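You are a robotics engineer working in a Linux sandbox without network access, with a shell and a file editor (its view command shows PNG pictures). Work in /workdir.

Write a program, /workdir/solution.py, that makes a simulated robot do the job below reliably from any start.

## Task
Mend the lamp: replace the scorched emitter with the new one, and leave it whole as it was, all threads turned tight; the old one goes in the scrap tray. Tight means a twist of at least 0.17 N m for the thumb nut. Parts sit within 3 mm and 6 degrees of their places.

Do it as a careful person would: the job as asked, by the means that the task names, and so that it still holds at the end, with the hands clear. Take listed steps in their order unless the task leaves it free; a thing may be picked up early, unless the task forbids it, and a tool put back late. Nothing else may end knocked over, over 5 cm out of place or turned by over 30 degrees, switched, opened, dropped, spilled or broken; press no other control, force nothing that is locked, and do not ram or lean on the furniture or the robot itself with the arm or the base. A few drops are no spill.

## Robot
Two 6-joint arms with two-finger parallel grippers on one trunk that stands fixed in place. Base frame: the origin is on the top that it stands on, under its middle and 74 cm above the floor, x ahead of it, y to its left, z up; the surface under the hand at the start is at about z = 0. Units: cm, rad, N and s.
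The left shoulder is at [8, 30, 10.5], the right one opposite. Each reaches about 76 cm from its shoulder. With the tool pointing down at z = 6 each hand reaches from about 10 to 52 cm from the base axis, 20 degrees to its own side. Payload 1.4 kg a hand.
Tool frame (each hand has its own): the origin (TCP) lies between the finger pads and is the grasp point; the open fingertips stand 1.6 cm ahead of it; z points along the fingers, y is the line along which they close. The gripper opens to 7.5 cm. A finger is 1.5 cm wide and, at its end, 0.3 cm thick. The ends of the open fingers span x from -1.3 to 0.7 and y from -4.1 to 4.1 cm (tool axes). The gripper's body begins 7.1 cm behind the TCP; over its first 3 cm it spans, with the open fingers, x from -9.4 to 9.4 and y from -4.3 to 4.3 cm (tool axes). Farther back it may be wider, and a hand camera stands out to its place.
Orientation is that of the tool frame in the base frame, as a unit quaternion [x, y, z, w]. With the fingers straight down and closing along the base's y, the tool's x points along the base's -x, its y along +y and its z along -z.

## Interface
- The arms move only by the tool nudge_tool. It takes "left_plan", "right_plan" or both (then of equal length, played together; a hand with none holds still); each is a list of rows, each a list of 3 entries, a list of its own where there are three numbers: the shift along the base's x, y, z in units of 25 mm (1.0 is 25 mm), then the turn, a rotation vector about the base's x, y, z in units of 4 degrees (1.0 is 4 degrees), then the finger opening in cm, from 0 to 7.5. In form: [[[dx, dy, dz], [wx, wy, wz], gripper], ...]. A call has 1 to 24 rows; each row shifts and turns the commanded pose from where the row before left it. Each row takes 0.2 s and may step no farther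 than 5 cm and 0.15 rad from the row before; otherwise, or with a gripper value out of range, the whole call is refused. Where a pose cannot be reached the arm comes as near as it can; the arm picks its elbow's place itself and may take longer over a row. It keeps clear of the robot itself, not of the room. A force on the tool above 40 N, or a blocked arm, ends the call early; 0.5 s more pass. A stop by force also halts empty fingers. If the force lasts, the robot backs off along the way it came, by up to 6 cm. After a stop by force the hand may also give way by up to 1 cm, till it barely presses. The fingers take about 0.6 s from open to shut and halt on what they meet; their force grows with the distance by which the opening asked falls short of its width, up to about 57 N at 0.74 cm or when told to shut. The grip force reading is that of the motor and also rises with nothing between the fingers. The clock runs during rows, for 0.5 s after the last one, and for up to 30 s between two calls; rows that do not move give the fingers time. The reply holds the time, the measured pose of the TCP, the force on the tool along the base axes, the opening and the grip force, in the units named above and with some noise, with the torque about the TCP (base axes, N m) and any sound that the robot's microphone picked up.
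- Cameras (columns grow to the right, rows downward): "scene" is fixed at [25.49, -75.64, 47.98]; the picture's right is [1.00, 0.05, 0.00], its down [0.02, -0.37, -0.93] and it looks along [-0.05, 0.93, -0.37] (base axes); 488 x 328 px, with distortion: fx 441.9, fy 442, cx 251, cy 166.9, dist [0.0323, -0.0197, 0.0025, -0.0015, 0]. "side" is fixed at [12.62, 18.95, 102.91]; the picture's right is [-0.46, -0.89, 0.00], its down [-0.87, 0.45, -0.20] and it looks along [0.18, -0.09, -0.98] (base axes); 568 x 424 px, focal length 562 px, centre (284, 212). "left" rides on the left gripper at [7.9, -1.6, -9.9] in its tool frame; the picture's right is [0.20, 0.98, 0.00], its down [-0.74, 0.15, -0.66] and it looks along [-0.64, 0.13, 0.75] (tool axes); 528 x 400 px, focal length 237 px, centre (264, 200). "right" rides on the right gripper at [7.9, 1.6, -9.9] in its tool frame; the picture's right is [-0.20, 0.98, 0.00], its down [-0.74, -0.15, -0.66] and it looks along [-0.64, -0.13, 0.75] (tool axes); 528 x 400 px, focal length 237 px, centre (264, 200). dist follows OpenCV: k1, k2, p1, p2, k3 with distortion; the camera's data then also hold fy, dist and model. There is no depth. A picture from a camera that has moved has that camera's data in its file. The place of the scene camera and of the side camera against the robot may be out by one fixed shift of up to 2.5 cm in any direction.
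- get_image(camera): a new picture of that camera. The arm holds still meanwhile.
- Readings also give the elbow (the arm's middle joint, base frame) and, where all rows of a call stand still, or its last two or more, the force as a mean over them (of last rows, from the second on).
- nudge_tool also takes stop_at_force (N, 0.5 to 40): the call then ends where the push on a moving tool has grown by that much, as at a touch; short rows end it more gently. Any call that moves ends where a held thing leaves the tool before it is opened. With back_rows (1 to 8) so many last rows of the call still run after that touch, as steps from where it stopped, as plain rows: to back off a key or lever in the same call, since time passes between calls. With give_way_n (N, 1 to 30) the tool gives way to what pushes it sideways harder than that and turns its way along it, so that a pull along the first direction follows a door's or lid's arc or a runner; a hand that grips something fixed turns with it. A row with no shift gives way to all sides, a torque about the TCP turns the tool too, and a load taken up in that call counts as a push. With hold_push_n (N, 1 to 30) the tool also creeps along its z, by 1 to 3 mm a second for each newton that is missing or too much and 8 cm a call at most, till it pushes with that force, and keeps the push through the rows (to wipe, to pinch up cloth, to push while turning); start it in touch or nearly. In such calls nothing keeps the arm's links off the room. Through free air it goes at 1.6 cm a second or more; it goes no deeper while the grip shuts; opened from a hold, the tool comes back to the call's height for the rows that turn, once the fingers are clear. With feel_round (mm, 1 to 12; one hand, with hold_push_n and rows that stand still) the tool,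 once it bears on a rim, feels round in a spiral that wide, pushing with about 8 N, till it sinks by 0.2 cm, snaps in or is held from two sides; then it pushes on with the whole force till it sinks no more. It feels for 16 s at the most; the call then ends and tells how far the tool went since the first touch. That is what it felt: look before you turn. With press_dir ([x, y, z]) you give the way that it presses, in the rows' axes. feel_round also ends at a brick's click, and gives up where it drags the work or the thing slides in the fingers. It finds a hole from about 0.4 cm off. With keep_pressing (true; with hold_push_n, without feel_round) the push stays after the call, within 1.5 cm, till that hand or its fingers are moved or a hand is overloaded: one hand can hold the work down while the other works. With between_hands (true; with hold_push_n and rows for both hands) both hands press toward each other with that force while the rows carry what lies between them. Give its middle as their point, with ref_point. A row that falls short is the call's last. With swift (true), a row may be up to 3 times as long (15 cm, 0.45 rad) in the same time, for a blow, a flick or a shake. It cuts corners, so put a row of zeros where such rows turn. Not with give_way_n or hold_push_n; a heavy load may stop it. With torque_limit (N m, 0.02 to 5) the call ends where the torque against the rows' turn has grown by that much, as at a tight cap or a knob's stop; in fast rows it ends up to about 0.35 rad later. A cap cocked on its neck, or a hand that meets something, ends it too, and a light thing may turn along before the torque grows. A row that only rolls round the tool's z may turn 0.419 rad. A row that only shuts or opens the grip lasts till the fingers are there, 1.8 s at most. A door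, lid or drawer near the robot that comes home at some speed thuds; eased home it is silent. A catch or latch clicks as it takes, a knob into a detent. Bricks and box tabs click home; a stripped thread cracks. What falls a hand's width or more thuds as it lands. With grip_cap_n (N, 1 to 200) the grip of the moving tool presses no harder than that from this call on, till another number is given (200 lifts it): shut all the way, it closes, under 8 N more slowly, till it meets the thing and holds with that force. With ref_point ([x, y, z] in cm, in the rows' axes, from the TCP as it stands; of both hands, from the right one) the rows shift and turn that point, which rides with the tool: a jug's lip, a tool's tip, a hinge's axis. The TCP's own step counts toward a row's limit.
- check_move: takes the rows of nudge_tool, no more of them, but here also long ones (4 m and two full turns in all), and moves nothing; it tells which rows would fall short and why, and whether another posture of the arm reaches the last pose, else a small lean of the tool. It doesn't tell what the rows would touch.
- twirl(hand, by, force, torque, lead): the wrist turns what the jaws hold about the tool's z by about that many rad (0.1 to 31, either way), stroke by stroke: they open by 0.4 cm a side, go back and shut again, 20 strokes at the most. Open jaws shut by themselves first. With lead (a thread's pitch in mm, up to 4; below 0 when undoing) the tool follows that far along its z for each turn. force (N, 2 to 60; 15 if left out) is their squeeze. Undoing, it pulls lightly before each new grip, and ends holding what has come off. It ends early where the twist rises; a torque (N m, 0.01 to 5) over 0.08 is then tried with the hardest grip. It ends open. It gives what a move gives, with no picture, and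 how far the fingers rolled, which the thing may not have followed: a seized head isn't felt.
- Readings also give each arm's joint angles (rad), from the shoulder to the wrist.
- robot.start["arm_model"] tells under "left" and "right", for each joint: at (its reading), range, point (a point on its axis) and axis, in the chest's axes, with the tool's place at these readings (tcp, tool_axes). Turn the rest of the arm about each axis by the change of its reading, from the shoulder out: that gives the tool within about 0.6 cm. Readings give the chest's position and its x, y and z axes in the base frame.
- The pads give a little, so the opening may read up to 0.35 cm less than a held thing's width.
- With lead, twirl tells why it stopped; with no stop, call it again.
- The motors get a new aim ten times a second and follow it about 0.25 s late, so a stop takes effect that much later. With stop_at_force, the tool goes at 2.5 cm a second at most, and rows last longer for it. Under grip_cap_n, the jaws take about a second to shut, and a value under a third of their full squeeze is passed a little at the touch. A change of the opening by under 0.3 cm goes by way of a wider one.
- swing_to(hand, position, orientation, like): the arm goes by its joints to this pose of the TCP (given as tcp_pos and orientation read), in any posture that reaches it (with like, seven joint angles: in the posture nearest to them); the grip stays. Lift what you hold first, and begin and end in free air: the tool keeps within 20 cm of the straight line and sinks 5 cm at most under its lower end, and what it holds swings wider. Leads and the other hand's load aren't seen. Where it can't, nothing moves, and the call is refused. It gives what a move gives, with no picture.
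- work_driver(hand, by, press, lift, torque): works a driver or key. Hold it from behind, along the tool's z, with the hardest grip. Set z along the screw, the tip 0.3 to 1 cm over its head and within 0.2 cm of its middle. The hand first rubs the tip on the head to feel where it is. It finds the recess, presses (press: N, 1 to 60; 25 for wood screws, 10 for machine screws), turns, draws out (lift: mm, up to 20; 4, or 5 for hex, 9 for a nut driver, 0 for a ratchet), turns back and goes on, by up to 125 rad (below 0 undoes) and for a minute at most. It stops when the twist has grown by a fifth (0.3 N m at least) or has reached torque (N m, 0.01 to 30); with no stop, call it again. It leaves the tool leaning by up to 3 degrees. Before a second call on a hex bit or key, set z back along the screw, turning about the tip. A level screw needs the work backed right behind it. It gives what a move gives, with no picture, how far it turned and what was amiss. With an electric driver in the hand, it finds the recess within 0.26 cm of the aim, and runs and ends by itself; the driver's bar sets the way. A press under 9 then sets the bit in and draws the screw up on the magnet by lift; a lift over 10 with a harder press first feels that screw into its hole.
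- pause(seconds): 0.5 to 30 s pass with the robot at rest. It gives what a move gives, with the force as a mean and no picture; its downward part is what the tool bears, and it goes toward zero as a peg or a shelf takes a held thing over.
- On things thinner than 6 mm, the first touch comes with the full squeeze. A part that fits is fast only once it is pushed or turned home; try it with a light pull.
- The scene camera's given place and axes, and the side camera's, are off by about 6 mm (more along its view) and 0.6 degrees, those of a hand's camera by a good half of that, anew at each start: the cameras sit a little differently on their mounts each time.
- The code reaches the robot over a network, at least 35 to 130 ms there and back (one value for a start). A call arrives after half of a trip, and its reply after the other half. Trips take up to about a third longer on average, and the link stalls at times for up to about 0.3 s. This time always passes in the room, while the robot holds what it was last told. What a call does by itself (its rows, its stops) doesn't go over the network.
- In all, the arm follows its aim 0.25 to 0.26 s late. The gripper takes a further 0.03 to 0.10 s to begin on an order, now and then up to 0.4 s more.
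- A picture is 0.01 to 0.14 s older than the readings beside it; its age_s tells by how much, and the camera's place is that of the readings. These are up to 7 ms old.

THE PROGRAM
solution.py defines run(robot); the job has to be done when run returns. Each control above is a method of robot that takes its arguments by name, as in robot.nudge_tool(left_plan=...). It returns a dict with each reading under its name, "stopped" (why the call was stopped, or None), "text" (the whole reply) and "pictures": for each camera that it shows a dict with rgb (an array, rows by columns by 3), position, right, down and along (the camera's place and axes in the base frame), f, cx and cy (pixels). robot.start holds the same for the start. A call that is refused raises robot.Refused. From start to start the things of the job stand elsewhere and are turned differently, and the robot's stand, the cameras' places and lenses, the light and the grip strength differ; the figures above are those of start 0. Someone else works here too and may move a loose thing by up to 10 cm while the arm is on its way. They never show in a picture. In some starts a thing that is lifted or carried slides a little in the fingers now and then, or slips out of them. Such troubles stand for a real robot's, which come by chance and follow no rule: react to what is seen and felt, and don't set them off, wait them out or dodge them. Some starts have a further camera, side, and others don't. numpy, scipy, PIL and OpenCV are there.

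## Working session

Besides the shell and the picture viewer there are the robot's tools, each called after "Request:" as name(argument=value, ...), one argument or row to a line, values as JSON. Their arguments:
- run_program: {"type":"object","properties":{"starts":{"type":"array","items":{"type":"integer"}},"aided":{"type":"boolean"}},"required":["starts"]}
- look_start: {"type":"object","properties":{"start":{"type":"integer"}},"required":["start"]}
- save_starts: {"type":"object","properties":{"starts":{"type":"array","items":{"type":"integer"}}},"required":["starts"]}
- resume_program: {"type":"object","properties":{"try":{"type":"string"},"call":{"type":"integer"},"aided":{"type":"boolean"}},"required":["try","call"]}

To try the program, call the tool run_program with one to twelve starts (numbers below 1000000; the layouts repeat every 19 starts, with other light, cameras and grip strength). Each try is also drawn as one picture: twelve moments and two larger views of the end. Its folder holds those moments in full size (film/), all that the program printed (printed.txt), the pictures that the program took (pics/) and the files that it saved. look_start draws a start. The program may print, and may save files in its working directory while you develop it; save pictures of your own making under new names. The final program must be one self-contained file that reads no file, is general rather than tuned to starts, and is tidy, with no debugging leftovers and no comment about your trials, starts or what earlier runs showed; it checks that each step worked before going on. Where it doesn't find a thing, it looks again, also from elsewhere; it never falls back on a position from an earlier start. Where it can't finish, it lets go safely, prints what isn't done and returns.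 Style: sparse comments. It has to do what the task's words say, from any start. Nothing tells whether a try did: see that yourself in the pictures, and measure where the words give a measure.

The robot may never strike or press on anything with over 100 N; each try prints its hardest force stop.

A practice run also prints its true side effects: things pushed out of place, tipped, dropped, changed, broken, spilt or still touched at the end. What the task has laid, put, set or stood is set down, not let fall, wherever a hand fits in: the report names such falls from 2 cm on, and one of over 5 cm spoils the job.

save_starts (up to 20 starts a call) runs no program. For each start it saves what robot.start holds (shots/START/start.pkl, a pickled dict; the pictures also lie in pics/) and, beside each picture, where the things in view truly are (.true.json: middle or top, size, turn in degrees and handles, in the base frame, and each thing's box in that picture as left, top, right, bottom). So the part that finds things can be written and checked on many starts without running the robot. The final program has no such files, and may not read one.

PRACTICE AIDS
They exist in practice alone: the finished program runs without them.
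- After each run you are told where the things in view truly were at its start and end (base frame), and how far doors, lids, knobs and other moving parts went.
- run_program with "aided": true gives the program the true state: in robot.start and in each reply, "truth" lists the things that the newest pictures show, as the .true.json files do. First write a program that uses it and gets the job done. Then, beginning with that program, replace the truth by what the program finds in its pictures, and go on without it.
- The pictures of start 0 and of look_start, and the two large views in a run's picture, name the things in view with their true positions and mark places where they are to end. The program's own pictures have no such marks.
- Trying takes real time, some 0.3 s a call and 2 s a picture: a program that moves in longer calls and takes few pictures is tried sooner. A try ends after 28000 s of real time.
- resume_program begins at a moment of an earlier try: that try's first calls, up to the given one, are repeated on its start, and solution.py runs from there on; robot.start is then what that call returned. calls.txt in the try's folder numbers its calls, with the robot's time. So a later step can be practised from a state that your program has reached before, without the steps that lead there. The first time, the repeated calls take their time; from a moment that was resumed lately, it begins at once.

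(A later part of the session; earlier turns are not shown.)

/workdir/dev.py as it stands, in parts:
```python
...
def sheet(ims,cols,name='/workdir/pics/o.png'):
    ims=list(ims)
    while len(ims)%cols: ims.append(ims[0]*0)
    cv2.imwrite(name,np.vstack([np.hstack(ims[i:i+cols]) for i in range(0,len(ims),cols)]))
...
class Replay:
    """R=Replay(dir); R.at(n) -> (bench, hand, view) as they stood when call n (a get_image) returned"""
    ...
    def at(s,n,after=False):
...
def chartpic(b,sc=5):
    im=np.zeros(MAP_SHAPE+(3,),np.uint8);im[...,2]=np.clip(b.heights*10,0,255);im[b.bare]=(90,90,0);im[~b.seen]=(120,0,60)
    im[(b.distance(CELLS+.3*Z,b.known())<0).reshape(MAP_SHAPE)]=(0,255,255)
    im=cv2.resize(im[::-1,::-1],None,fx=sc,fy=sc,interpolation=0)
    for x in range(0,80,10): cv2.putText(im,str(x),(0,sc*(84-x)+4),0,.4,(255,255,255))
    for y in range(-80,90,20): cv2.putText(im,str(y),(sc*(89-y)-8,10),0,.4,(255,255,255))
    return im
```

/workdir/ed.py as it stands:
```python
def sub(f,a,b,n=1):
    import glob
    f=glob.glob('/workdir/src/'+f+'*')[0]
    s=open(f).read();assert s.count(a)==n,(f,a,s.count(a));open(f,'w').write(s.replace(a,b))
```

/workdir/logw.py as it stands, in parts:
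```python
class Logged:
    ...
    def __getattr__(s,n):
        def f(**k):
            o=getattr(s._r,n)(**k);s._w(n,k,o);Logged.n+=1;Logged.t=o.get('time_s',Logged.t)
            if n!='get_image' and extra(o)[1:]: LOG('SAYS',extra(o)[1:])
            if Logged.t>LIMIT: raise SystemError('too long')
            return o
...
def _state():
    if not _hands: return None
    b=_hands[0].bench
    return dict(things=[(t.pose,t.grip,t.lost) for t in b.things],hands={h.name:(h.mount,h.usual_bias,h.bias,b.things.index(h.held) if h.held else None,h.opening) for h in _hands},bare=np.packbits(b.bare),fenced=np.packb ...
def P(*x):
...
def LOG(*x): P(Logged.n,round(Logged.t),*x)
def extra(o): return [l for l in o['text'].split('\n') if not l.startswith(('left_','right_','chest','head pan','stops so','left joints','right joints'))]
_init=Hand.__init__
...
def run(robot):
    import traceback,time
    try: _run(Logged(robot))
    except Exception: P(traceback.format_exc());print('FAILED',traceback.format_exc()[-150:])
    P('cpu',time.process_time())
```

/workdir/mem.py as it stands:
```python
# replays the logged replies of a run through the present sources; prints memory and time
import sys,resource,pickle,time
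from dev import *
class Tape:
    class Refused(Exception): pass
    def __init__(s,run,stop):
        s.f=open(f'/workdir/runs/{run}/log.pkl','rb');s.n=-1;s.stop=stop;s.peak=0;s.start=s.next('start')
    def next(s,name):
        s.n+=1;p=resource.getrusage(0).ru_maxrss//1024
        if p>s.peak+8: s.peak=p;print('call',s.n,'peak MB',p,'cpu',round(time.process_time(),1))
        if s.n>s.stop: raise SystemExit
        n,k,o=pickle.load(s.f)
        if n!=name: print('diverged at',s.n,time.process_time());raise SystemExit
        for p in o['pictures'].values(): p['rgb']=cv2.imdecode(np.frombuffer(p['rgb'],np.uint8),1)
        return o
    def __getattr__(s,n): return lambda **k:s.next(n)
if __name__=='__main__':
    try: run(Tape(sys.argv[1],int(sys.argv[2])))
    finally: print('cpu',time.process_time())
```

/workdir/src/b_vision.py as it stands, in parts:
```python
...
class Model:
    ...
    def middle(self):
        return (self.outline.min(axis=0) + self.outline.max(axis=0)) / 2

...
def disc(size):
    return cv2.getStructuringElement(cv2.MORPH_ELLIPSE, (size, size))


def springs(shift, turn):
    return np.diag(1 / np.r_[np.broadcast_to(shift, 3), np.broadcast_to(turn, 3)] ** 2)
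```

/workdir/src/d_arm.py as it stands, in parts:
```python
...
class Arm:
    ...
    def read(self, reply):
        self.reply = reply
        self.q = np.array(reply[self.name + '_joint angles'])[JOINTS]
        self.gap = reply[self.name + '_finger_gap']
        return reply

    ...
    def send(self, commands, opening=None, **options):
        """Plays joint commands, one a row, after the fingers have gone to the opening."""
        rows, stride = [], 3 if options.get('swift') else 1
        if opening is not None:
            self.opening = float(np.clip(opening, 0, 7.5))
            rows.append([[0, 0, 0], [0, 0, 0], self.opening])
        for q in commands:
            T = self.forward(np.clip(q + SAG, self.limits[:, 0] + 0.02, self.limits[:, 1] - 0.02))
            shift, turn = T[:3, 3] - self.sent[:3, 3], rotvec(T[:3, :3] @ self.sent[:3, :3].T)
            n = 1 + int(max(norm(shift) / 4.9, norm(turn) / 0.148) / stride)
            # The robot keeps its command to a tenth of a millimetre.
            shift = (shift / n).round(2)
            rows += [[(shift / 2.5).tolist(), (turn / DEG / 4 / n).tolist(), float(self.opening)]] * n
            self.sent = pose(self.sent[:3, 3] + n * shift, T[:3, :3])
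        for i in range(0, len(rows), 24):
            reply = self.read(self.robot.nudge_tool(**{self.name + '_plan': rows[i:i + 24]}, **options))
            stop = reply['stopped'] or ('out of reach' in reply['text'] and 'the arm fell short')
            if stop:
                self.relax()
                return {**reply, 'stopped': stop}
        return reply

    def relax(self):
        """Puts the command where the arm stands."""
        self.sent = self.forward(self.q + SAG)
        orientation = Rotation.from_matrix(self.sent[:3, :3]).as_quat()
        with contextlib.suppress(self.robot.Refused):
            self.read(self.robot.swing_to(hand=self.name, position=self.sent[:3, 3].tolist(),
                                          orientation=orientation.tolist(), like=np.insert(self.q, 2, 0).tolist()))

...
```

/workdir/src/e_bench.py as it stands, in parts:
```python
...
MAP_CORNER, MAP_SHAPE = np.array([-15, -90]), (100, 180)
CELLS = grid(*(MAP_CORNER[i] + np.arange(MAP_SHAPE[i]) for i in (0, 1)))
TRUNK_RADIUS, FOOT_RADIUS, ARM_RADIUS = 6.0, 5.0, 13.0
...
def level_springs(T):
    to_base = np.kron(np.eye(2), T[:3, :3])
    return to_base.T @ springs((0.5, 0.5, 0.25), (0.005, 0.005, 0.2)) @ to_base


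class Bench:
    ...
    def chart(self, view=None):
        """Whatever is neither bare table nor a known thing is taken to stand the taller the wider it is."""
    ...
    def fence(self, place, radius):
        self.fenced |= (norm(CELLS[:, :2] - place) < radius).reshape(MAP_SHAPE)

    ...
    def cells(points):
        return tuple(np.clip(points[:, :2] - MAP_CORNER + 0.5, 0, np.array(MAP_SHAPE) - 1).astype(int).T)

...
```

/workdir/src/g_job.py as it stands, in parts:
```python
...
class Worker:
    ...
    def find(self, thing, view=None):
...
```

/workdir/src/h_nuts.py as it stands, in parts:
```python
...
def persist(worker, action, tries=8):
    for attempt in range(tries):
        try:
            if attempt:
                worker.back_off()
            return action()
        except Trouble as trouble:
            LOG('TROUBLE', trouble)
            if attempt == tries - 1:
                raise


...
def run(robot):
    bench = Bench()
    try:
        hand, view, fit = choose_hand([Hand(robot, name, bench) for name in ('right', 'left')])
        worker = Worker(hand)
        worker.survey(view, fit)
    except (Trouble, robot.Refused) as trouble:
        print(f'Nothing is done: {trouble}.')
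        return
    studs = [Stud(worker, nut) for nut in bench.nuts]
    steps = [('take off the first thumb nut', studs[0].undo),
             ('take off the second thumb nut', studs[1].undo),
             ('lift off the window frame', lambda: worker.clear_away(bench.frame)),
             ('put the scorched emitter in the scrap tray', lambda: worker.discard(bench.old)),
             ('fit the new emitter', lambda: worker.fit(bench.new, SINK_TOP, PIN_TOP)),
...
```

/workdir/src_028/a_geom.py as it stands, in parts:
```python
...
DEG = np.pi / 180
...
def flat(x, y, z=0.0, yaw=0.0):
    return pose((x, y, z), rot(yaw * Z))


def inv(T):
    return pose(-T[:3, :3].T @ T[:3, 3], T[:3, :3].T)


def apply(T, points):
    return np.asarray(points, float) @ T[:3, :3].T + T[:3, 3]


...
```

```bash
cd /workdir && cat src/a_geom.py src/b_vision.py; cat dev.py
```

```text
"""Replaces the scorched emitter of the UV lamp. Lengths in cm, angles in rad, poses as 4x4 matrices."""
import contextlib
import functools
import itertools

import cv2
import numpy as np
from scipy.optimize import least_squares
from scipy.spatial import ConvexHull
from scipy.spatial.transform import Rotation

DEG = np.pi / 180
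X, Y, Z = np.eye(3)
RANDOM = np.random.default_rng(0)


# ---------------------------------------------------------------- geometry

def rot(vector):
    return cv2.Rodrigues(np.asarray(vector, float))[0]


def rotvec(R):
    return Rotation.from_matrix(R).as_rotvec()


def pose(p=(0, 0, 0), R=np.eye(3)):
    T = np.eye(4)
    T[:3, :3], T[:3, 3] = R, p
    return T


def poses(points, rotations):
    shape = np.broadcast_shapes(points.shape[:-1], rotations.shape[:-2])
    T = np.zeros(shape + (4, 4), np.float32)
    T[..., :3, :3], T[..., :3, 3], T[..., 3, 3] = rotations, points, 1
    return T.reshape(-1, 4, 4)


def flat(x, y, z=0.0, yaw=0.0):
    return pose((x, y, z), rot(yaw * Z))


def inv(T):
    return pose(-T[:3, :3].T @ T[:3, 3], T[:3, :3].T)


def apply(T, points):
    return np.asarray(points, float) @ T[:3, :3].T + T[:3, 3]


def step(twist):
    return pose(twist[:3], rot(twist[3:]))


def twist_of(T):
    return np.r_[T[:3, 3], rotvec(T[:3, :3])]


def raised(T, height):
    return pose(height * Z) @ T


def yaw_of(T):
    return np.arctan2(T[1, 0], T[0, 0])


def tilt_of(T):
    return np.arccos(np.clip(T[2, 2], -1, 1))


def angle_between(a, b):
    return np.arccos(np.clip(unit(a) @ unit(b), -1, 1))


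def swing(a, b):
    """The least turn, as a rotation vector, that takes direction a to direction b."""
    return unit(np.cross(a, b) + 1e-8 * Y) * angle_between(a, b)


def toward(angle):
    return np.array([np.cos(angle), np.sin(angle)])


def wrap(angle):
    return (angle + np.pi) % (2 * np.pi) - np.pi


def unit(v):
    return v / np.maximum(np.linalg.norm(v, axis=-1, keepdims=True), 1e-9)


def norm(v):
    return np.linalg.norm(v, axis=-1)


def corners(low, high):
    return np.array(list(itertools.product(*zip(low, high))), float)


def grid(xs, ys):
    return np.stack(np.meshgrid(xs, ys, 0.0, indexing='ij'), axis=-1).reshape(-1, 3)


class Solid:
    """A convex body."""

    def __init__(self, points):
        self.points = np.asarray(points, float)
        hull = ConvexHull(self.points)
        planes = np.unique(hull.equations.round(6), axis=0)
        self.normals, self.offsets, self.faces = planes[:, :3], planes[:, 3], self.points[hull.simplices]

    def skin(self, spacing):
        """Points spread over the surface."""
        a, b, c = self.faces.transpose(1, 0, 2)
        area = np.cumsum(norm(np.cross(b - a, c - a)) / 2)
        which = np.searchsorted(area, np.arange(0, area[-1], spacing ** 2))
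        return (self.faces[which] * RANDOM.dirichlet((1, 1, 1), len(which))[..., None]).sum(axis=1)

    def distance(self, points):
        return (points @ self.normals.T + self.offsets).max(axis=-1)

    def hides(self, eye, points, margin):
        a = points @ self.normals.T + self.offsets - margin
        b = eye @ self.normals.T + self.offsets - margin
        t = a / np.where(abs(a - b) < 1e-9, 1e-9, a - b)
        enter = np.where(a > 0, np.where(b > 0, 9, t), 0).max(axis=1)
        leave = np.where((b > 0) & (a <= 0), t, 1).min(axis=1)
        return enter < leave


# ---------------------------------------------------------------- edge models

BLURS = (2.5, 1.4, 0.8, 0.55)
TABLE, OPAQUE, RED, WARM, GREY, PALE, DARK, CLEAR = range(8)
DIRECTIONS = unit(np.array([p for p in itertools.product(range(-3, 4), repeat=3) if np.abs(p).max() == 3], np.float32))


class Model:
    """Edges, round outlines, coloured specks and the solids that may hide them."""

    def __init__(self):
        self.edges = np.zeros((0, 7))  # point, tangent, weight
        self.rounds = np.zeros((0, 8))  # point on the axis, axis, signed radius, weight
        self.specks = np.zeros((0, 4))  # point, colour
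        self.solids, self.aspects = [], {}

    def outline(self):
        return np.vstack([solid.points for solid in self.solids])

    def middle(self):
        return (self.outline.min(axis=0) + self.outline.max(axis=0)) / 2

    def radius(self):
        return norm(self.outline - self.middle).max()

    def colour(self):
        return np.bincount(self.specks[:, 3].astype(int)).argmax()

    def line(self, a, b, n, weight=1.0):
        a, b = np.array(a, float), np.array(b, float)
        points = a + ((np.arange(n) + 0.7) / (n + 0.4))[:, None] * (b - a)
        self.edges = np.vstack([self.edges, np.c_[points, np.tile(np.r_[unit(b - a), weight], (n, 1))]])
        return self

    def rectangle(self, hx, hy, z, nx, ny, weight=1.0):
        for s in (-1, 1):
            self.line((-hx, s * hy, z), (hx, s * hy, z), nx, weight)
            self.line((s * hx, -hy, z), (s * hx, hy, z), ny, weight)
        return self

    def uprights(self, hx, hy, z0, z1, n, weight=1.0):
        for x, y in itertools.product((-hx, hx), (-hy, hy)):
            self.line((x, y, z0), (x, y, z1), n, weight)
        return self

    def circle(self, x, y, z, radius, n, weight=1.0):
        a = np.arange(n) * 2 * np.pi / n
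        c, s, one = np.cos(a), np.sin(a), np.ones(n)
        self.edges = np.vstack([self.edges, np.c_[x + radius * c, y + radius * s, z * one, -s, c, 0 * one, weight * one]])
        return self

    def block(self, hx, hy, z0, z1):
        self.solids.append(Solid(corners((-hx, -hy, z0), (hx, hy, z1))))
        return self

    def rod(self, a, b, radius, n, weight=1.0):
        a, b = np.array(a, float), np.array(b, float)
        axis = unit(b - a)
        points = a + ((np.arange(n) + 0.5) / max(n, 1))[:, None] * (b - a)
        for r in (-radius, radius):
            self.rounds = np.vstack([self.rounds, np.c_[points, np.tile(np.r_[axis, r, weight], (n, 1))]])
        u = unit(np.cross(axis, X))
        ring = radius * np.array([rot(axis * k * np.pi / 8) @ u for k in range(16)])
        self.solids.append(Solid(np.vstack([a + ring, b + ring])))
        return self

    def painted(self, colour_at):
        twin = Model().plus(self, pose())
        points = np.vstack([solid.skin(self.radius / 8) for solid in self.solids])
        colours = np.broadcast_to(colour_at(*points.T), len(points))
        twin.specks = np.c_[points, colours][colours != CLEAR]
        return twin

    def plus(self, other, T):
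        both = Model()
        for kind in ('edges', 'rounds'):
            rows = getattr(other, kind).copy()
            rows[:, :3], rows[:, 3:6] = apply(T, rows[:, :3]), rows[:, 3:6] @ T[:3, :3].T
            setattr(both, kind, np.vstack([getattr(self, kind), rows]))
        both.specks = np.vstack([self.specks, np.c_[apply(T, other.specks[:, :3]), other.specks[:, 3]]])
        both.solids = self.solids + [Solid(apply(T, s.points)) for s in other.solids]
        return both

    def samples(self, eye):
        centre, axis, radius = self.rounds[:, :3], self.rounds[:, 3:6], self.rounds[:, 6:7]
        sight = eye - centre
        sight -= axis * (sight * axis).sum(axis=1, keepdims=True)
        sine = np.clip(abs(radius) / (norm(sight)[:, None] + 1e-9), 0, 0.9)
        rim = centre + abs(radius) * sine * unit(sight) + radius * np.sqrt(1 - sine ** 2) * np.cross(axis, unit(sight))
        return np.vstack([self.edges, np.c_[rim, axis, self.rounds[:, 7]]])

    def hides(self, eye, points, margin=-0.004):
        return np.any([np.zeros(len(points), bool)] + [solid.hides(eye, points, margin) for solid in self.solids], axis=0)

    def aspect(self, key):
        """Some of the edges and specks that show toward one of the DIRECTIONS."""
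        if key not in self.aspects:
            eye = self.middle + 20 * DIRECTIONS[key]
            shown = [rows[~self.hides(eye, rows[:, :3])].astype(np.float32) for rows in (self.samples(eye), self.specks)]
            weight = np.cumsum(shown[0][:, 6])
            self.aspects[key] = (shown[0][np.searchsorted(weight, np.linspace(0, weight[-1], 80, endpoint=False))],
                                 shown[1][np.linspace(0, len(shown[1]) - 1, 48).astype(int)])
        return self.aspects[key]

    def shown(self, places):
        """Edges and specks for each of many poses in a camera's frame."""
        eyes = -(places[:, None, :3, 3] @ places[:, :3, :3])[:, 0] - self.middle
        keys, which = np.unique((eyes @ DIRECTIONS.T).argmax(axis=1), return_inverse=True)
        return [np.array(rows)[which] for rows in zip(*map(self.aspect, keys))]


class Fit:
    def __init__(self, T, score=0.0, support=0.0, count=0, cov=np.eye(6)):
        self.T, self.score, self.support, self.count, self.cov = T, score, support, count, cov


class Picture:
    """A camera picture. Poses given to it are in the camera's frame: x right, y down, z along."""

    def __init__(self, data):
        self.rgb = np.asarray(data['rgb'], np.float32)
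        self.f, self.centre = float(data['f']), np.array([data['cx'], data['cy']]) - 0.5
        if data.get('dist') is not None:
            K = np.array([[self.f, 0, self.centre[0]], [0, self.f, self.centre[1]], [0, 0, 1]])
            self.rgb = cv2.undistort(self.rgb, K, np.asarray(data['dist'], float))
        axes = np.array([data['right'], data['down'], data['along']], float).T
        self.told = pose(data['position'], Rotation.from_matrix(axes).as_matrix())
        self.size = np.array(self.rgb.shape[1::-1])
        soft = cv2.GaussianBlur(self.rgb, (0, 0), 0.7)
        self.gx, self.gy = (cv2.Scharr(soft, -1, dx, 1 - dx, scale=1 / 32) for dx in (1, 0))
        self.blind = np.zeros(self.rgb.shape[:2], np.uint8)
        self.rough = [2 * cv2.GaussianBlur(g, (0, 0), 1.3) for g in (self.gx, self.gy)]

    def project(self, points):
        return self.f * points[..., :2] / np.maximum(points[..., 2:], 0.2) + self.centre

    def pixels(self, points):
        at = np.clip(self.project(points) + 0.5, 0, self.size - 1).astype(int)
        return at[..., 1], at[..., 0]

    def rays(self, pixels):
        pixels = np.asarray(pixels, float)
        return np.concatenate([(pixels - self.centre) / self.f, np.ones(pixels.shape[:-1] + (1,))], axis=-1)

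    def shadow(self, hulls, margin):
        """The pixels that these convex bodies cover."""
        mask = np.zeros(self.rgb.shape[:2], np.uint8)
        for hull in hulls:
            if hull[:, 2].min() > 0:
                cv2.fillConvexPoly(mask, cv2.convexHull(self.project(hull).round().astype(np.int32)), 1)
        return cv2.dilate(mask, disc(margin))

    def open_to_view(self, points, others=()):
        uv = self.project(points)
        inside = (points[:, 2] > 1) & (uv > 2).all(axis=1) & (uv < self.size - 3).all(axis=1)
        for other, place in others:
            back = inv(place)
            inside &= ~other.hides(back[:3, 3], apply(back, points), 0.08)
        return inside & (self.blind[self.pixels(points)] == 0)

    def visible(self, model, T, others=()):
        eye = inv(T)[:3, 3]
        rows = model.samples(eye)
        points = apply(T, rows[:, :3])
        return rows, self.open_to_view(points, others) & ~model.hides(eye, rows[:, :3])

    def normals(self, rows, T):
        uv = self.project(apply(T, rows[:, :3]))
        along = unit(self.project(apply(T, rows[:, :3] + 0.01 * rows[:, 3:6])) - uv)
        return uv, along[:, ::-1] * (1, -1)

    def strength(self, uv, normal, offsets):
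        """How strong an edge that runs across each normal is, at these offsets along it."""
        along = normal[:, ::-1] * (-1, 1)
        gx = gy = 0
        for aside in (-1.0, 0.0, 1.0):
            at = ((uv + aside * along)[:, None] + offsets[None, :, None] * normal[:, None]).astype(np.float32)
            gx = gx + cv2.remap(self.gx, at, None, cv2.INTER_CUBIC) / 3
            gy = gy + cv2.remap(self.gy, at, None, cv2.INTER_CUBIC) / 3
        nx, ny = normal[:, 0, None, None], normal[:, 1, None, None]
        return norm(gx * nx + gy * ny), norm(gy * nx - gx * ny)

    def crossings(self, uv, normal, reach):
        """Offsets and merits of the best few edges near each sample."""
        offsets = np.arange(-reach, reach + 0.01, 0.5)
        across, askew = self.strength(uv, normal, offsets)
        before, here, after = across[:, :-2], across[:, 1:-1], across[:, 2:]
        merit = edge_merit(here, askew[:, 1:-1]) * ((here > before) & (here >= after))
        where = offsets[1:-1] + 0.25 * (after - before) / np.maximum(2 * here - before - after, 1e-6) * (merit > 0)
        best = np.argsort(-merit, axis=1)[:, :4]
        return np.take_along_axis(where, best, 1), np.take_along_axis(merit, best, 1)

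    def jacobian(self, rows, T, normal):
        points = apply(T, rows[:, :3])
        depth = points[:, 2:]
        slope = np.c_[normal, -(normal * points[:, :2]).sum(axis=1, keepdims=True) / depth] * self.f / depth
        slope = slope @ T[:3, :3]
        return np.c_[slope, np.cross(rows[:, :3], slope)]

    def scores(self, rows, places):
        """A rough match of edge samples for each of many poses, good to about two pixels."""
        turned = places[:, :3, :3].transpose(0, 2, 1)
        points = rows[..., :3] @ turned + places[:, None, :3, 3]
        uv = self.project(points)
        along = unit(self.project(points + 0.01 * rows[..., 3:6] @ turned) - uv).astype(np.float32)
        gx, gy = (cv2.remap(g, uv.astype(np.float32), None, cv2.INTER_LINEAR) for g in self.rough)
        tx, ty = along[..., :1], along[..., 1:]
        return edge_merit(norm(gx * ty - gy * tx), norm(gx * tx + gy * ty)).mean(axis=1)

    def refine(self, model, T, prior, stiffness, others=(), blurs=BLURS):
        return refine([(self, model, others)], T, prior, stiffness, blurs)

    def shifts(self, model, T, reach, others=(), count=3):
        """The model's best places within so many pixels, as poses."""
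        rows, keep = self.visible(model, T, others)
        rows = rows[keep][::1 + keep.sum() // 300]
        if len(rows) < 8:
            return [T]
        uv, normal = self.normals(rows, T)
        span = int(1.5 * reach) + 1
        merit = edge_merit(*self.strength(uv, normal, np.arange(-span, span + 1.0))) * rows[:, 6:]
        grid = np.stack(np.meshgrid(*[np.arange(-reach, reach + 1)] * 2), axis=-1)
        score = merit[np.arange(len(rows)), (grid @ normal.T).round().astype(int) + span].sum(axis=-1).astype(np.float32)
        score = score - cv2.GaussianBlur(score, (0, 0), 3)
        peaks = np.argwhere(score == cv2.dilate(score, np.ones((5, 5), np.uint8)))
        peaks = sorted(peaks, key=lambda p: -score[tuple(p)])[:count]
        middle = apply(T, rows[:, :3].mean(axis=0))
        moved = [unit(self.rays(self.project(middle) + grid[tuple(p)])) * norm(middle) for p in peaks]
        return [pose(m - middle) @ T for m in moved]

    def locate(self, model, prior, stiffness, others=(), reach=12, count=3):
        starts = [prior] + self.shifts(model, prior, reach, others, count)
        return max((self.refine(model, T, prior, stiffness, others) for T in starts), key=lambda fit: fit.score)


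def refine(sights, T, prior, stiffness, blurs=BLURS):
    """Pulls models onto the edges of their pictures; stiffness is the inverse covariance about the prior pose."""
    for blur in blurs:
        found = []
        for picture, model, others in sights:
            rows, keep = picture.visible(model, T, others)
            if keep.sum() >= 8:
                start, normal = picture.normals(rows[keep], T)
                found.append((picture, rows[keep], start, normal, *picture.crossings(start, normal, np.ceil(2 + 2 * blur))))
        if not found:
            return Fit(T)
        for _ in range(4):
            away = twist_of(inv(prior) @ T)
            H, pull, hits, total = stiffness.copy(), -stiffness @ away, 0.0, 0.0
            for picture, rows, start, normal, where, merit in found:
                miss = where - ((picture.project(apply(T, rows[:, :3])) - start) * normal).sum(axis=1, keepdims=True)
                belief = merit * np.exp(-0.5 * (miss / blur) ** 2)
                share = belief / (belief.sum(axis=1, keepdims=True) + 0.15) * rows[:, 6:] / blur ** 2
                J = picture.jacobian(rows, T, normal)
                H += J.T @ (J * share.sum(axis=1, keepdims=True))
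                pull += J.T @ (share * miss).sum(axis=1)
                hits += (merit * np.exp(-0.5 * (miss / 0.7) ** 2)).max(axis=1) @ rows[:, 6]
                total += rows[:, 6].sum()
            T = T @ step(np.linalg.solve(H, pull))
    return Fit(T, hits - 0.3 * total - 0.25 * away @ stiffness @ away, hits / total, total, np.linalg.inv(H))


def edge_merit(across, askew):
    clean = np.maximum(across - 1.2 * askew - 1.0, 0)
    return clean / (clean + 3.0)


def disc(size):
    return cv2.getStructuringElement(cv2.MORPH_ELLIPSE, (size, size))


def springs(shift, turn):
    return np.diag(1 / np.r_[np.broadcast_to(shift, 3), np.broadcast_to(turn, 3)] ** 2)
import glob,os
def LOG(*x):
    if VERB[0]: print(*x)
VERB=[0]
from util import *
for _f in sorted(glob.glob('/workdir/src/*.py')): exec(compile(open(_f).read(),_f,'exec'))
def overlay(pic,items,sc=3,crop=None,pad=15,label=''):
    im=cv2.resize(np.clip(pic.rgb,0,255).astype(np.uint8)[...,::-1],None,fx=sc,fy=sc,interpolation=cv2.INTER_CUBIC);U=[]
    cols=[(0,0,255),(0,255,0),(255,0,255),(0,255,255),(255,255,0)]
    for i,(m,T,*oth) in enumerate(items):
        rows,keep=pic.visible(m,T,*oth);uv=pic.project(apply(T,rows[keep,:3]));U.append(uv)
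        for u in uv: cv2.circle(im,tuple(np.round(((u+0.5)*sc-0.5)*16).astype(int)),14,cols[i%5],-1,cv2.LINE_AA,4)
    if crop is not None:
        U=np.vstack(U) if U else np.zeros((0,2))
        if len(crop)==2:
            c=(U.min(0)+U.max(0))/2 if len(U) else pic.size/2
            a=np.clip(c-np.array(crop)/2,0,pic.size-np.array(crop)).astype(int);crop=[*a,*(a+crop)]
        im=im[int(crop[1]*sc):int(crop[1]*sc)+int((crop[3]-crop[1])*sc),int(crop[0]*sc):int(crop[0]*sc)+int((crop[2]-crop[0])*sc)].copy()
    cv2.putText(im,label,(3,14),0,0.5,(0,255,255),1)
    return im
def sheet(ims,cols,name='/workdir/pics/o.png'):
    ims=list(ims)
    while len(ims)%cols: ims.append(ims[0]*0)
    cv2.imwrite(name,np.vstack([np.hstack(ims[i:i+cols]) for i in range(0,len(ims),cols)]))
def tool_of(o,h): return pose(o[h+'_tcp_pos'],Rotation.from_quat(o[h+'_orientation']).as_matrix())
def bundle(build,par,sig,views,blurs=(2,1.5,1,1,.7,.7,.5,.5,.5)):
    """views: dicts with pic,T,prior,K,arg,others"""
    names=list(par);x=np.array([par[n] for n in names],float);x0=x.copy();S=np.diag([1/sig.get(n,sig['*'])**2 for n in names])
    for blur in blurs:
        A=S.copy();b=-S@(x-x0);keepv=[];cache={}
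        for v in views:
            for pic,arg,oth in v['s']:
                if arg not in cache: cache[arg]=[build(dict(zip(names,x+d)),arg) for d in np.vstack([0*x,1e-3*np.eye(len(x))])]
            f=refine([(p,cache[a][0],o) for p,a,o in v['s']],v['T'],v['prior'],v['K'],(blur,));T=v['T']=f.T;v['fit']=f
            if f.support<v.get('min',0.1): continue
            acc=[]
            for pic,arg,oth in v['s']:
                ms=cache[arg];rows,keep=pic.visible(ms[0],T,oth);rows=rows[keep]
                if len(rows)<8: continue
                uv,n=pic.normals(rows,T);where,merit=pic.crossings(uv,n,np.ceil(2+2*blur))
                bel=merit*np.exp(-.5*(where/blur)**2);sh=bel/(bel.sum(1,keepdims=True)+.15)*rows[:,6:]/blur**2
                eye=inv(T)[:3,3]
                acc.append((sh.sum(1,keepdims=True),(sh*where).sum(1),pic.jacobian(rows,T,n),np.array([((pic.project(apply(T,m.samples(eye)[keep,:3]))-uv)*n).sum(1)/1e-3 for m in ms[1:]]).T))
            w,r,J,G=[np.concatenate(z) for z in zip(*acc)]
            H=np.linalg.inv(J.T@(J*w)+v['K']);C=G.T@(J*w)
            A+=G.T@(G*w)-C@H@C.T;b+=G.T@r-C@H@(J.T@r-v['K']@twist_of(inv(v['prior'])@T));keepv.append((v,H@C.T))
        d=np.linalg.solve(A,b);x+=d
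        for v,M in keepv: v['T']=v['T']@step(-M@d)
    sd=np.sqrt(np.diag(np.linalg.inv(A)))
    print(' '.join(f'{n}={a:.3f}({s:.3f})' for n,a,s in zip(names,x,sd)))
    return dict(zip(names,x))
def nominal(h):
    s=1 if h=='left' else -1
    return pose((7.9,-1.65*s,-10.0),Rotation.from_matrix(np.array([[.2*s,.98,0],[-.74,.152*s,-.657],[-.642,.132*s,.754]]).T).as_matrix())
if os.path.exists('/workdir/pics/o.png'): os.remove('/workdir/pics/o.png')
class Fake:
    def __init__(s,start): s.start=start
def views(run,hands=None):
    L=load(run);st=L[0][2];A={};out=[];last=st
    for i,(n,k,o) in enumerate(L):
        if n=='get_image':
            h=k['camera']
            if h not in('left','right') or (hands and h not in hands): continue
            if h not in A:
                a=A[h]=Arm(Fake(st),h);a.mount=find_mount([(Picture(st['pictures'][h]),a.gap)],a.mount,a.side).T
            a=A[h];a.read(last);out.append((i,a,lambda d=o['pictures'][h],a=a,g=a.gap,q=a.q:View(d,a.mount,g,q,a.forward(q+a.bias))))
        elif 'left_joint angles' in o: last=o
    return out
class Replay:
    """R=Replay(dir); R.at(n) -> (bench, hand, view) as they stood when call n (a get_image) returned"""
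    def __init__(s,run):
        s.L=load(glob.glob(f'/workdir/runs/{run}*')[0],pics=False);st=s.L[0][2]
        for p in st['pictures'].values(): p['rgb']=s.dec(p)
        s.bench=Bench();s.hands={};s.st=st;s.shots=[i for i,(n,k,o) in enumerate(s.L) if n=='get_image']
    def dec(s,p): return cv2.imdecode(np.frombuffer(p['rgb'],np.uint8),1)
    def at(s,n,after=False):
        _,k,o=s.L[n];name=k['camera'];b=s.bench
        if name not in s.hands:
            sf=Hand.study_fingers;Hand.study_fingers=lambda *a:0;s.hands[name]=Hand(Fake(s.st),name,b);Hand.study_fingers=sf
        h=s.hands[name];S=s.L[min(n+after,len(s.L)-1)][2]['state']
        h.read(next(x[2] for x in s.L[n::-1] if name+'_joint angles' in x[2]))
        for t,(t.pose,t.grip,t.lost) in zip(b.things,S['things']): t.mirages=[]
        h.mount,h.usual_bias,bias,held,h.opening=S['hands'][name];h.held=None if held is None else b.things[held];h.bias=bias if after else h.usual_bias
        for t,(t.mounted,t.settled) in zip(b.things,S.get('flags',[])): pass
        for a in {'bare','seen','fenced'}&set(S): setattr(b,a,np.unpackbits(S[a])[:len(CELLS)].reshape(MAP_SHAPE).astype(bool))
        b.chart();d=dict(o['pictures'][name]);d['rgb']=s.dec(d);s.data=d
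        if h.held: h.held.pose=h.tool()@inv(h.held.grip)
        return b,h,View(d,h.mount,h.gap,h.q,h.tool())
def commands(run):
    """per nudge call: (n, q before, joint commands per row (incl. SAG), q after)"""
    L=load(glob.glob(f'/workdir/runs/{run}*')[0],pics=False);st=L[0][2]
    for p in st['pictures'].values(): p['rgb']=cv2.imdecode(np.frombuffer(p['rgb'],np.uint8),1)
    name=[k['camera'] for n,k,o in L if n=='get_image'][-1];a=Arm(Fake(st),name);T=a.sent.copy();qc=a.q;out=[]
    for i,(n,k,o) in enumerate(L):
        q0=a.q
        if n=='swing_to': T=pose(k['position'],Rotation.from_quat(k['orientation']).as_matrix());a.read(o)
        if n=='nudge_tool' and name+'_plan' in k:
            C=[]
            for d,w,g in k[name+'_plan']:
                T=pose(T[:3,3]+2.5*np.array(d),rot(np.array(w)*4*DEG)@T[:3,:3]);s=a.solve(T,qc);qc=qc if s is None else s;C.append(qc)
            a.read(o);out.append((i,q0,np.array(C),a.q))
    return a,out
def chartpic(b,sc=5):
    im=np.zeros(MAP_SHAPE+(3,),np.uint8);im[...,2]=np.clip(b.heights*10,0,255);im[b.bare]=(90,90,0);im[~b.seen]=(120,0,60)
    im[(b.distance(CELLS+.3*Z,b.known())<0).reshape(MAP_SHAPE)]=(0,255,255)
    im=cv2.resize(im[::-1,::-1],None,fx=sc,fy=sc,interpolation=0)
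    for x in range(0,80,10): cv2.putText(im,str(x),(0,sc*(84-x)+4),0,.4,(255,255,255))
    for y in range(-80,90,20): cv2.putText(im,str(y),(sc*(89-y)-8,10),0,.4,(255,255,255))
    return im
```

```bash
cd /workdir && cp -r src src_030 && python - <<'E'
from ed import sub
sub('e_bench',"priors = [level_springs(thing.pose)] + [springs(0.3, 0.12 / model.radius)] * (twins and not thing.settled)",
"priors = [level_springs(thing.pose), springs(0.3, 0.12 / model.radius)][:2 if twins and not thing.settled else 1]")
E
ls runs | grep -E '^030'; cat moved.py; cat > y35.py <<'E'
from dev import *
import sys
ims=[]
for run in sorted(glob.glob('runs/030_*'))[:6]:
    r=os.path.basename(run);R=Replay(r)
    out=open(run+'/out.txt').read().split('\n')
    n0=int([l for l in out if 'STEP' in l][0].split()[0])
    n=[s for s in R.shots if s>n0][0]
    b,h,v=R.at(n)
    im=chartpic(b,4)
    tr=R.st['truth']
    if r.endswith(sys.argv[1]): print(tr)
    ims.append(im)
sheet(ims,2)
E
python y35.py 217 | head -c 3000
```

```text
030_start209
030_start210
030_start212
030_start215
030_start216
030_start217
030_start218
030_start220
030_start222
030_start223
# moved.py run : when did things that were not held move (aided runs)
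from dev import *
import sys
for d in sorted(glob.glob('runs/'+sys.argv[1]+'*')):
    L=load(d,pics=False);last={}
    for i,(n,k,o) in enumerate(L):
        for t in o.get('truth',[]) if n in('get_image','start') else []:
            if t['name'] in('leaflet','scrap tray') and t['centre'][1]>-55:
                c=np.array(t['centre']);p=last.get(t['name'])
                if p and norm(c-p[1])>0.25: print(d[-3:],t['name'],p[0],p[1],'->',i,c)
                last[t['name']]=(i,c)
[{'name': 'new emitter', 'centre': [18.5, 13.6, 0.6], 'size': [4.0, 3.6, 1.2], 'yaw': 22.0, 'tilt': 0, 'foot_top_z': [0.0, 1.2]}, {'name': 'window frame', 'centre': [33.8, 19.5, 6.7], 'size': [9.2, 4.4, 1.0], 'yaw': -90.0, 'tilt': 0, 'foot_top_z': [6.2, 7.2]}, {'name': 'thumb nut', 'centre': [33.8, 22.9, 7.9], 'size': [2.4, 2.4, 1.5], 'yaw': -90.0, 'tilt': 0, 'foot_top_z': [7.2, 8.7]}, {'name': 'thumb nut', 'centre': [33.8, 16.1, 7.9], 'size': [2.4, 2.4, 1.5], 'yaw': -90.0, 'tilt': 0, 'foot_top_z': [7.2, 8.7]}, {'name': 'scorched emitter', 'centre': [33.8, 19.5, 5.6], 'size': [4.0, 3.6, 1.2], 'yaw': -90.0, 'tilt': 0, 'foot_top_z': [5.0, 6.2]}, {'name': 'lamp scrap', 'top': [34.8, -9.5, 0.4], 'size': [9.4, 12.4], 'yaw': -90.0}, {'name': 'dosing tip', 'centre': [40.8, -35.3, 2.6], 'size': [1.1, 1.1, 3.2], 'yaw': -90.0, 'tilt': 0, 'foot_top_z': [1.0, 4.2]}, {'name': 'dosing tip', 'centre': [40.8, -39.5, 2.6], 'size': [1.1, 1.1, 3.2], 'yaw': -90.0, 'tilt': 0, 'foot_top_z': [1.0, 4.2]}, {'name': 'check valve', 'centre': [30.8, -34.5, 1.5], 'size': [1.4, 1.4, 3.0], 'yaw': -90.0, 'tilt': 0, 'foot_top_z': [0.0, 3.0]}, {'name': 'tip board', 'centre': [40.8, -39.5, 0.9], 'size': [12.8, 4.4, 1.7], 'yaw': -90.0, 'tilt': 0, 'foot_top_z': [0.0, 1.7]}, {'name': 'leaflet', 'centre': [55.9, 22.2, 13.3], 'size':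 [42.0, 19.3, 26.5], 'yaw': -84.0, 'tilt': 0, 'foot_top_z': [0.0, 26.5]}, {'name': 'check valve', 'centre': [31.4, -39.5, 1.5], 'size': [1.4, 1.4, 3.0], 'yaw': -90.0, 'tilt': 0, 'foot_top_z': [0.0, 3.0]}, {'name': 'dosing tip', 'centre': [40.8, -43.7, 2.6], 'size': [1.1, 1.1, 3.2], 'yaw': -90.0, 'tilt': 0, 'foot_top_z': [1.0, 4.2]}, {'name': 'check valve', 'centre': [30.8, -44.5, 1.5], 'size': [1.4, 1.4, 3.0], 'yaw': -90.0, 'tilt': 0, 'foot_top_z': [0.0, 3.0]}, {'name': 'scrap tray', 'centre': [34.8, -9.5, 1.5], 'size': [10.0, 13.0, 3.0], 'yaw': -90.0, 'tilt': 0, 'foot_top_z': [0.0, 3.0]}, {'name': 'leaflet', 'centre': [62.7, -62.5, 13.3], 'size': [42.0, 19.3, 26.5], 'yaw': -90.0, 'tilt': 0, 'foot_top_z': [0.0, 26.5]}]
```

View /workdir/pics/o.png

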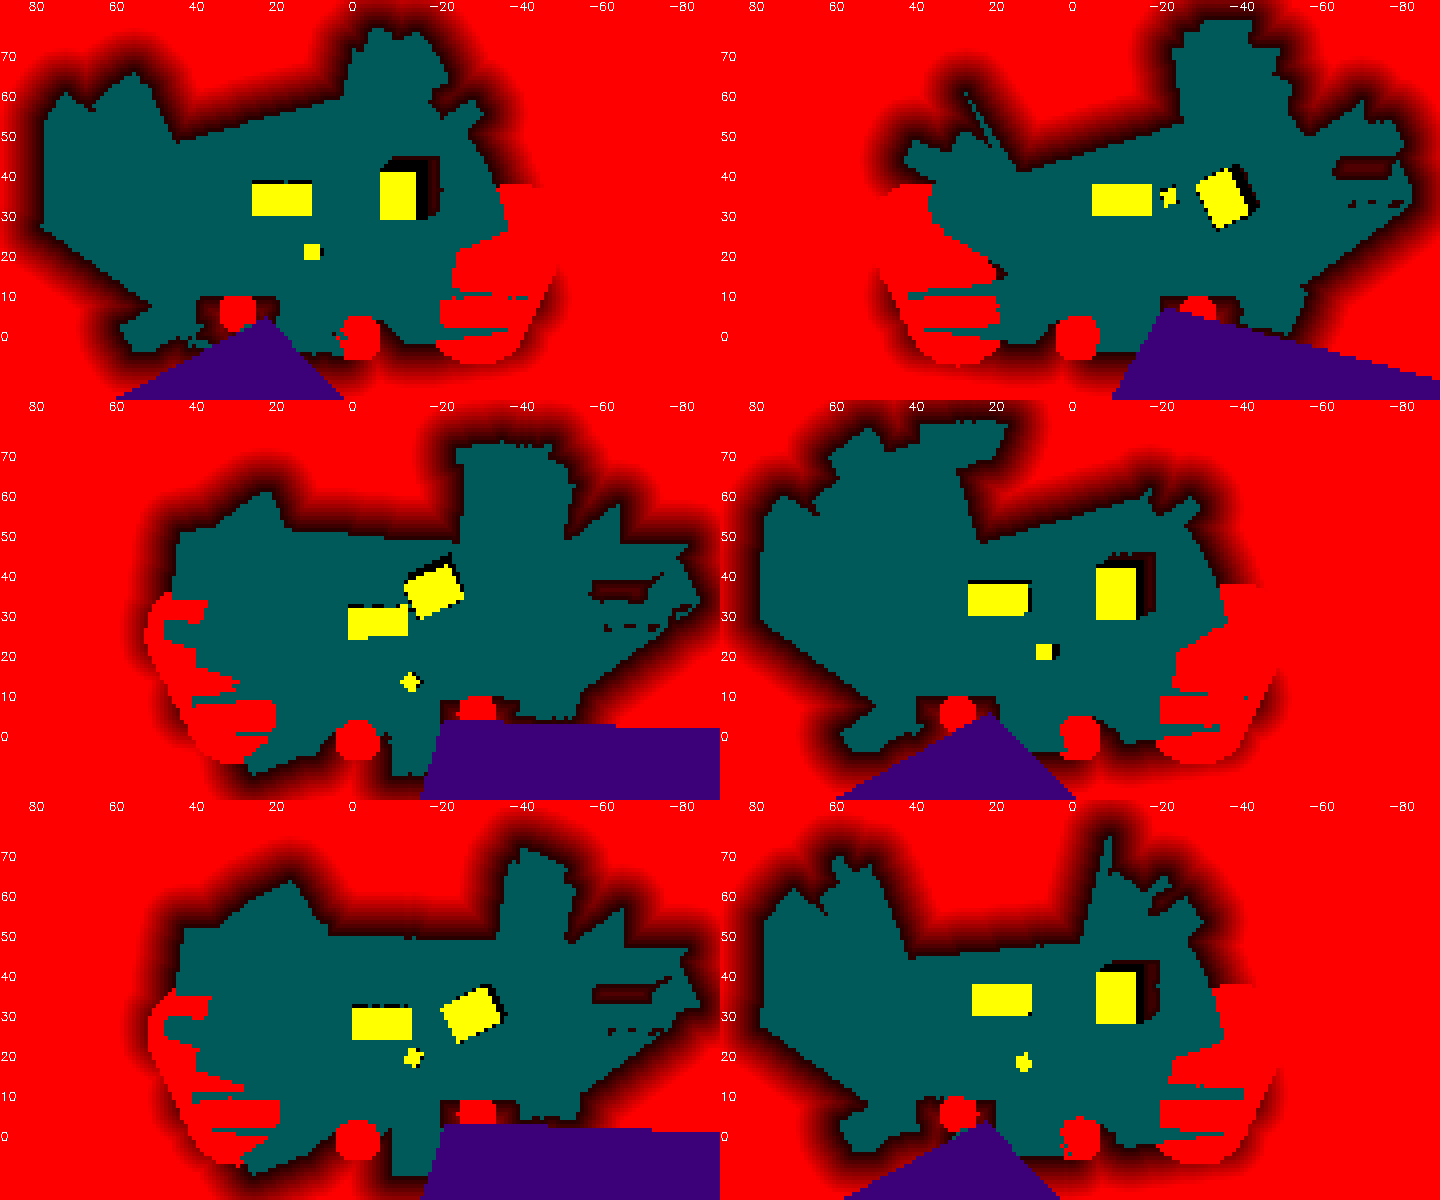

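```bash
cd /workdir && python - <<'E'
from ed import sub
sub('e_bench',"""        self.fence((0, 0), TRUNK_RADIUS)
""","""        self.leaflet = np.zeros(MAP_SHAPE)
        self.fence((0, 0), TRUNK_RADIUS)
""")
sub('e_bench',"""        self.heights = np.where(self.depth > 0, 4 + 2 * (self.depth - 1) * self.seen, 0)
        self.heights[self.fenced] = 100
""","""        self.heights = np.maximum(np.where(self.depth > 0, 4 + 2 * (self.depth - 1) * self.seen, 0), self.leaflet)
        self.heights[self.fenced] = 100

    def mark_leaflet(self):
        \"\"\"What is wide and stands beyond the lamp slopes up from its near edge, and may overhang at its sides.\"\"\"
        beyond = (CELLS[:, 0] > self.lamp.middle()[0] + 4).reshape(MAP_SHAPE)
        wide = (cv2.dilate(self.depth, disc(15)) > 5) & (self.depth > 0) & beyond
        behind = np.maximum.accumulate(wide, axis=0).cumsum(axis=0)
        self.leaflet = cv2.dilate(2.0 * (behind + (behind > 0)), np.ones((1, 9), np.uint8))
        self.chart()
""")
sub('e_bench',"""            wide = cv2.morphologyEx(wide, operation, disc(size))
        camera = inv(view.world)
""","""            wide = cv2.morphologyEx(wide, operation, disc(size))
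        wide[self.bare] = 0
        camera = inv(view.world)
""")
sub('e_bench',"((self.depth < model.radius + 1.5) & ~self.fenced)","((self.depth < model.radius + 1.5) & ~self.fenced & (self.leaflet < 5))")
sub('g_job',"""                self.find(thing)
            bench.chart()
""","""                self.find(thing)
            bench.chart()
        bench.mark_leaflet()
""")
E
sed -i 's/bare=np.packbits(b.bare),/bare=np.packbits(b.bare),leaflet=zlib.compress(b.leaflet.astype(np.uint8).tobytes()),/; 1s/^/import zlib/' logw.py
python - <<'E'
s=open('/workdir/dev.py').read()
s=s.replace("        b.chart();d=dict(","        if 'leaflet' in S: import zlib;b.leaflet=np.frombuffer(zlib.decompress(S['leaflet']),np.uint8).reshape(MAP_SHAPE).astype(float)\n        b.chart();d=dict(")
open('/workdir/dev.py','w').write(s)
E
cat > y35.py <<'E'
from dev import *
import sys
ims=[]
for run in sorted(glob.glob('runs/030_*')):
    r=os.path.basename(run);R=Replay(r)
    out=open(run+'/out.txt').read().split('\n')
    n0=int([l for l in out if 'STEP' in l][0].split()[0])
    n=[s for s in R.shots if s>n0][0]
    b,h,v=R.at(n);b.mark_leaflet()
    im=chartpic(b,3)
    for t in R.st['truth']:
        if t['name']=='leaflet':
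            T=flat(*t['centre'][:2],0,(t['yaw']+90)*DEG)
            P=np.array([(-9.65+s*13.4,y,s*26.5) for s in np.linspace(0,1,15) for y in np.linspace(-21,21,43)])
            W=apply(T,P);print(r,t['centre'],t['yaw'],'worst',(W[:,2]-b.heights[b.cells(W)]).max().round(1))
            c=apply(T,[(-9.65,-21,0),(-9.65,21,0),(3.75,21,0),(3.75,-21,0)])
            cv2.polylines(im,[np.c_[3*(89.5-c[:,1]),3*(84.5-c[:,0])].astype(np.int32)],True,(255,255,255))
    ims.append(im)
sheet(ims[:9],3)
E
python y35.py
```

```text
030_start209 [62.5, 28.1, 13.3] -74.0 worst 1.9
030_start209 [62.7, -62.5, 13.3] -90.0 worst -31.4
030_start210 [55.6, -2.7, 13.3] -73.0 worst 1.9
030_start212 [59.7, -5.3, 13.3] -94.0 worst 0.0
030_start215 [62.1, 6.9, 13.3] -74.0 worst 1.9
030_start215 [62.7, -62.5, 13.3] -90.0 worst -31.4
030_start216 [59.7, -13.1, 13.3] -91.0 worst 0.0
030_start217 [55.9, 22.2, 13.3] -84.0 worst 0.0
030_start217 [62.7, -62.5, 13.3] -90.0 worst -31.4
030_start218 [58.0, -11.1, 13.3] -85.0 worst -2.2
030_start220 [64.6, 17.8, 13.3] -82.0 worst -2.4
030_start220 [62.7, -62.5, 13.3] -90.0 worst -33.4
030_start222 [55.8, 28.7, 13.3] -89.0 worst 1.9
030_start222 [62.7, -62.5, 13.3] -90.0 worst -29.4
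030_start223 [54.5, 18.2, 13.3] -93.0 worst 1.9
030_start223 [62.7, -62.5, 13.3] -90.0 worst -31.4
```

View /workdir/pics/o.png

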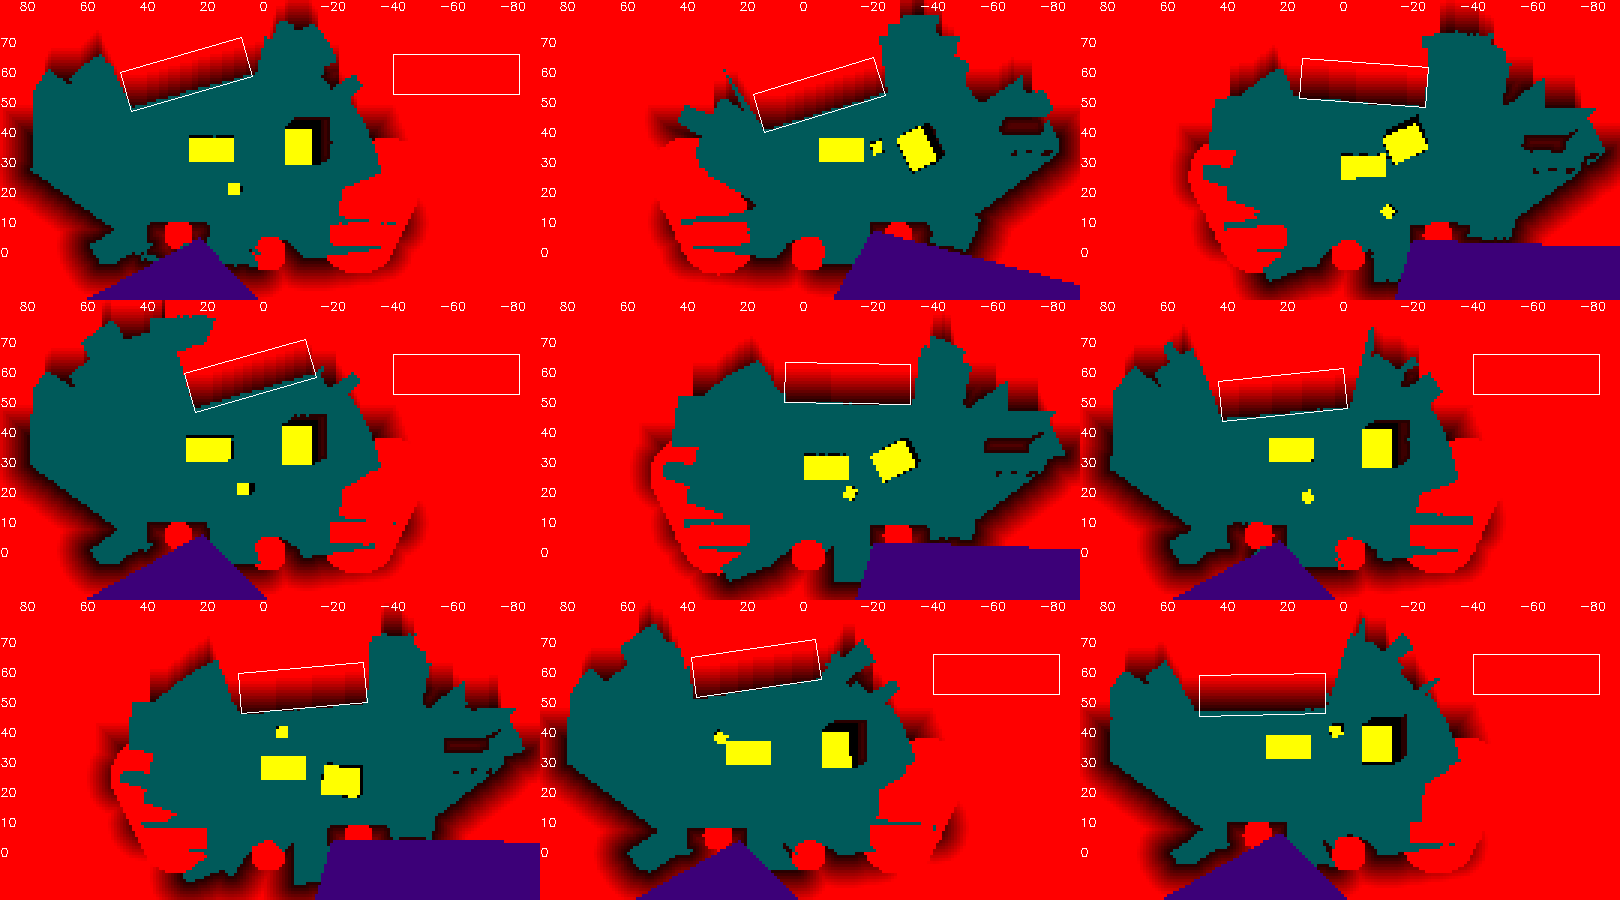

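```bash
cd /workdir && python - <<'E'
from ed import sub
sub('h_nuts',"""        except Trouble as trouble:
            LOG('TROUBLE', trouble)
""","""        except Exception:
            LOG('TROUBLE', WHY())
""")
s=open('src/h_nuts.py').read().replace("except (Trouble, robot.Refused) as trouble:","except Exception as trouble:")
open('src/h_nuts.py','w').write(s)
sub('d_arm',"""            reply = self.read(self.robot.nudge_tool(**{self.name + '_plan': rows[i:i + 24]}, **options))
            stop = reply['stopped'] or ('out of reach' in reply['text'] and 'the arm fell short')
            if stop:
                self.relax()
                return {**reply, 'stopped': stop}
        return reply
""","""            try:
                reply = self.read(self.robot.nudge_tool(**{self.name + '_plan': rows[i:i + 24]}, **options))
                stop = reply['stopped'] or ('out of reach' in reply['text'] and 'the arm fell short')
            except self.robot.Refused as refusal:
                stop = f'a move was refused ({refusal})'
            if stop:
                self.relax()
                return {**self.reply, 'stopped': stop}
        return self.reply
""")
s=open('logw.py').read()
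s=s.replace("raise SystemError('too long')","raise KeyboardInterrupt('too long')").replace("    except Exception: P(","    except BaseException: P(")
s=s.replace("def extra(o)","def WHY():\n    import sys,traceback\n    e=sys.exc_info()[1]\n    return e if isinstance(e,Trouble) else 'BUG '+traceback.format_exc()\ndef extra(o)")
open('logw.py','w').write(s)
E
./build.sh body_drop.py; python mem.py 030_start217 100 | tail -5; cat ev.sh
```

```text
call 12 peak MB 194 cpu 5.2
call 20 peak MB 212 cpu 6.8
call 28 peak MB 227 cpu 28.1
diverged at 71 33.343351353
cpu 33.343382812
#!/bin/bash
for d in runs/$1*; do echo "== $d"; awk '$3=="STEP"{printf "[%s %s %s %s] ",$1,$4,$6,$7} $3=="TROUBLE"||$3=="FOUND"||$3=="SAYS"{printf "\n   %s\n",substr($0,1,120)} /Error/{print}' $d/out.txt | grep -v '^$' | uniq -f2 | head -${2:-24}; done
```

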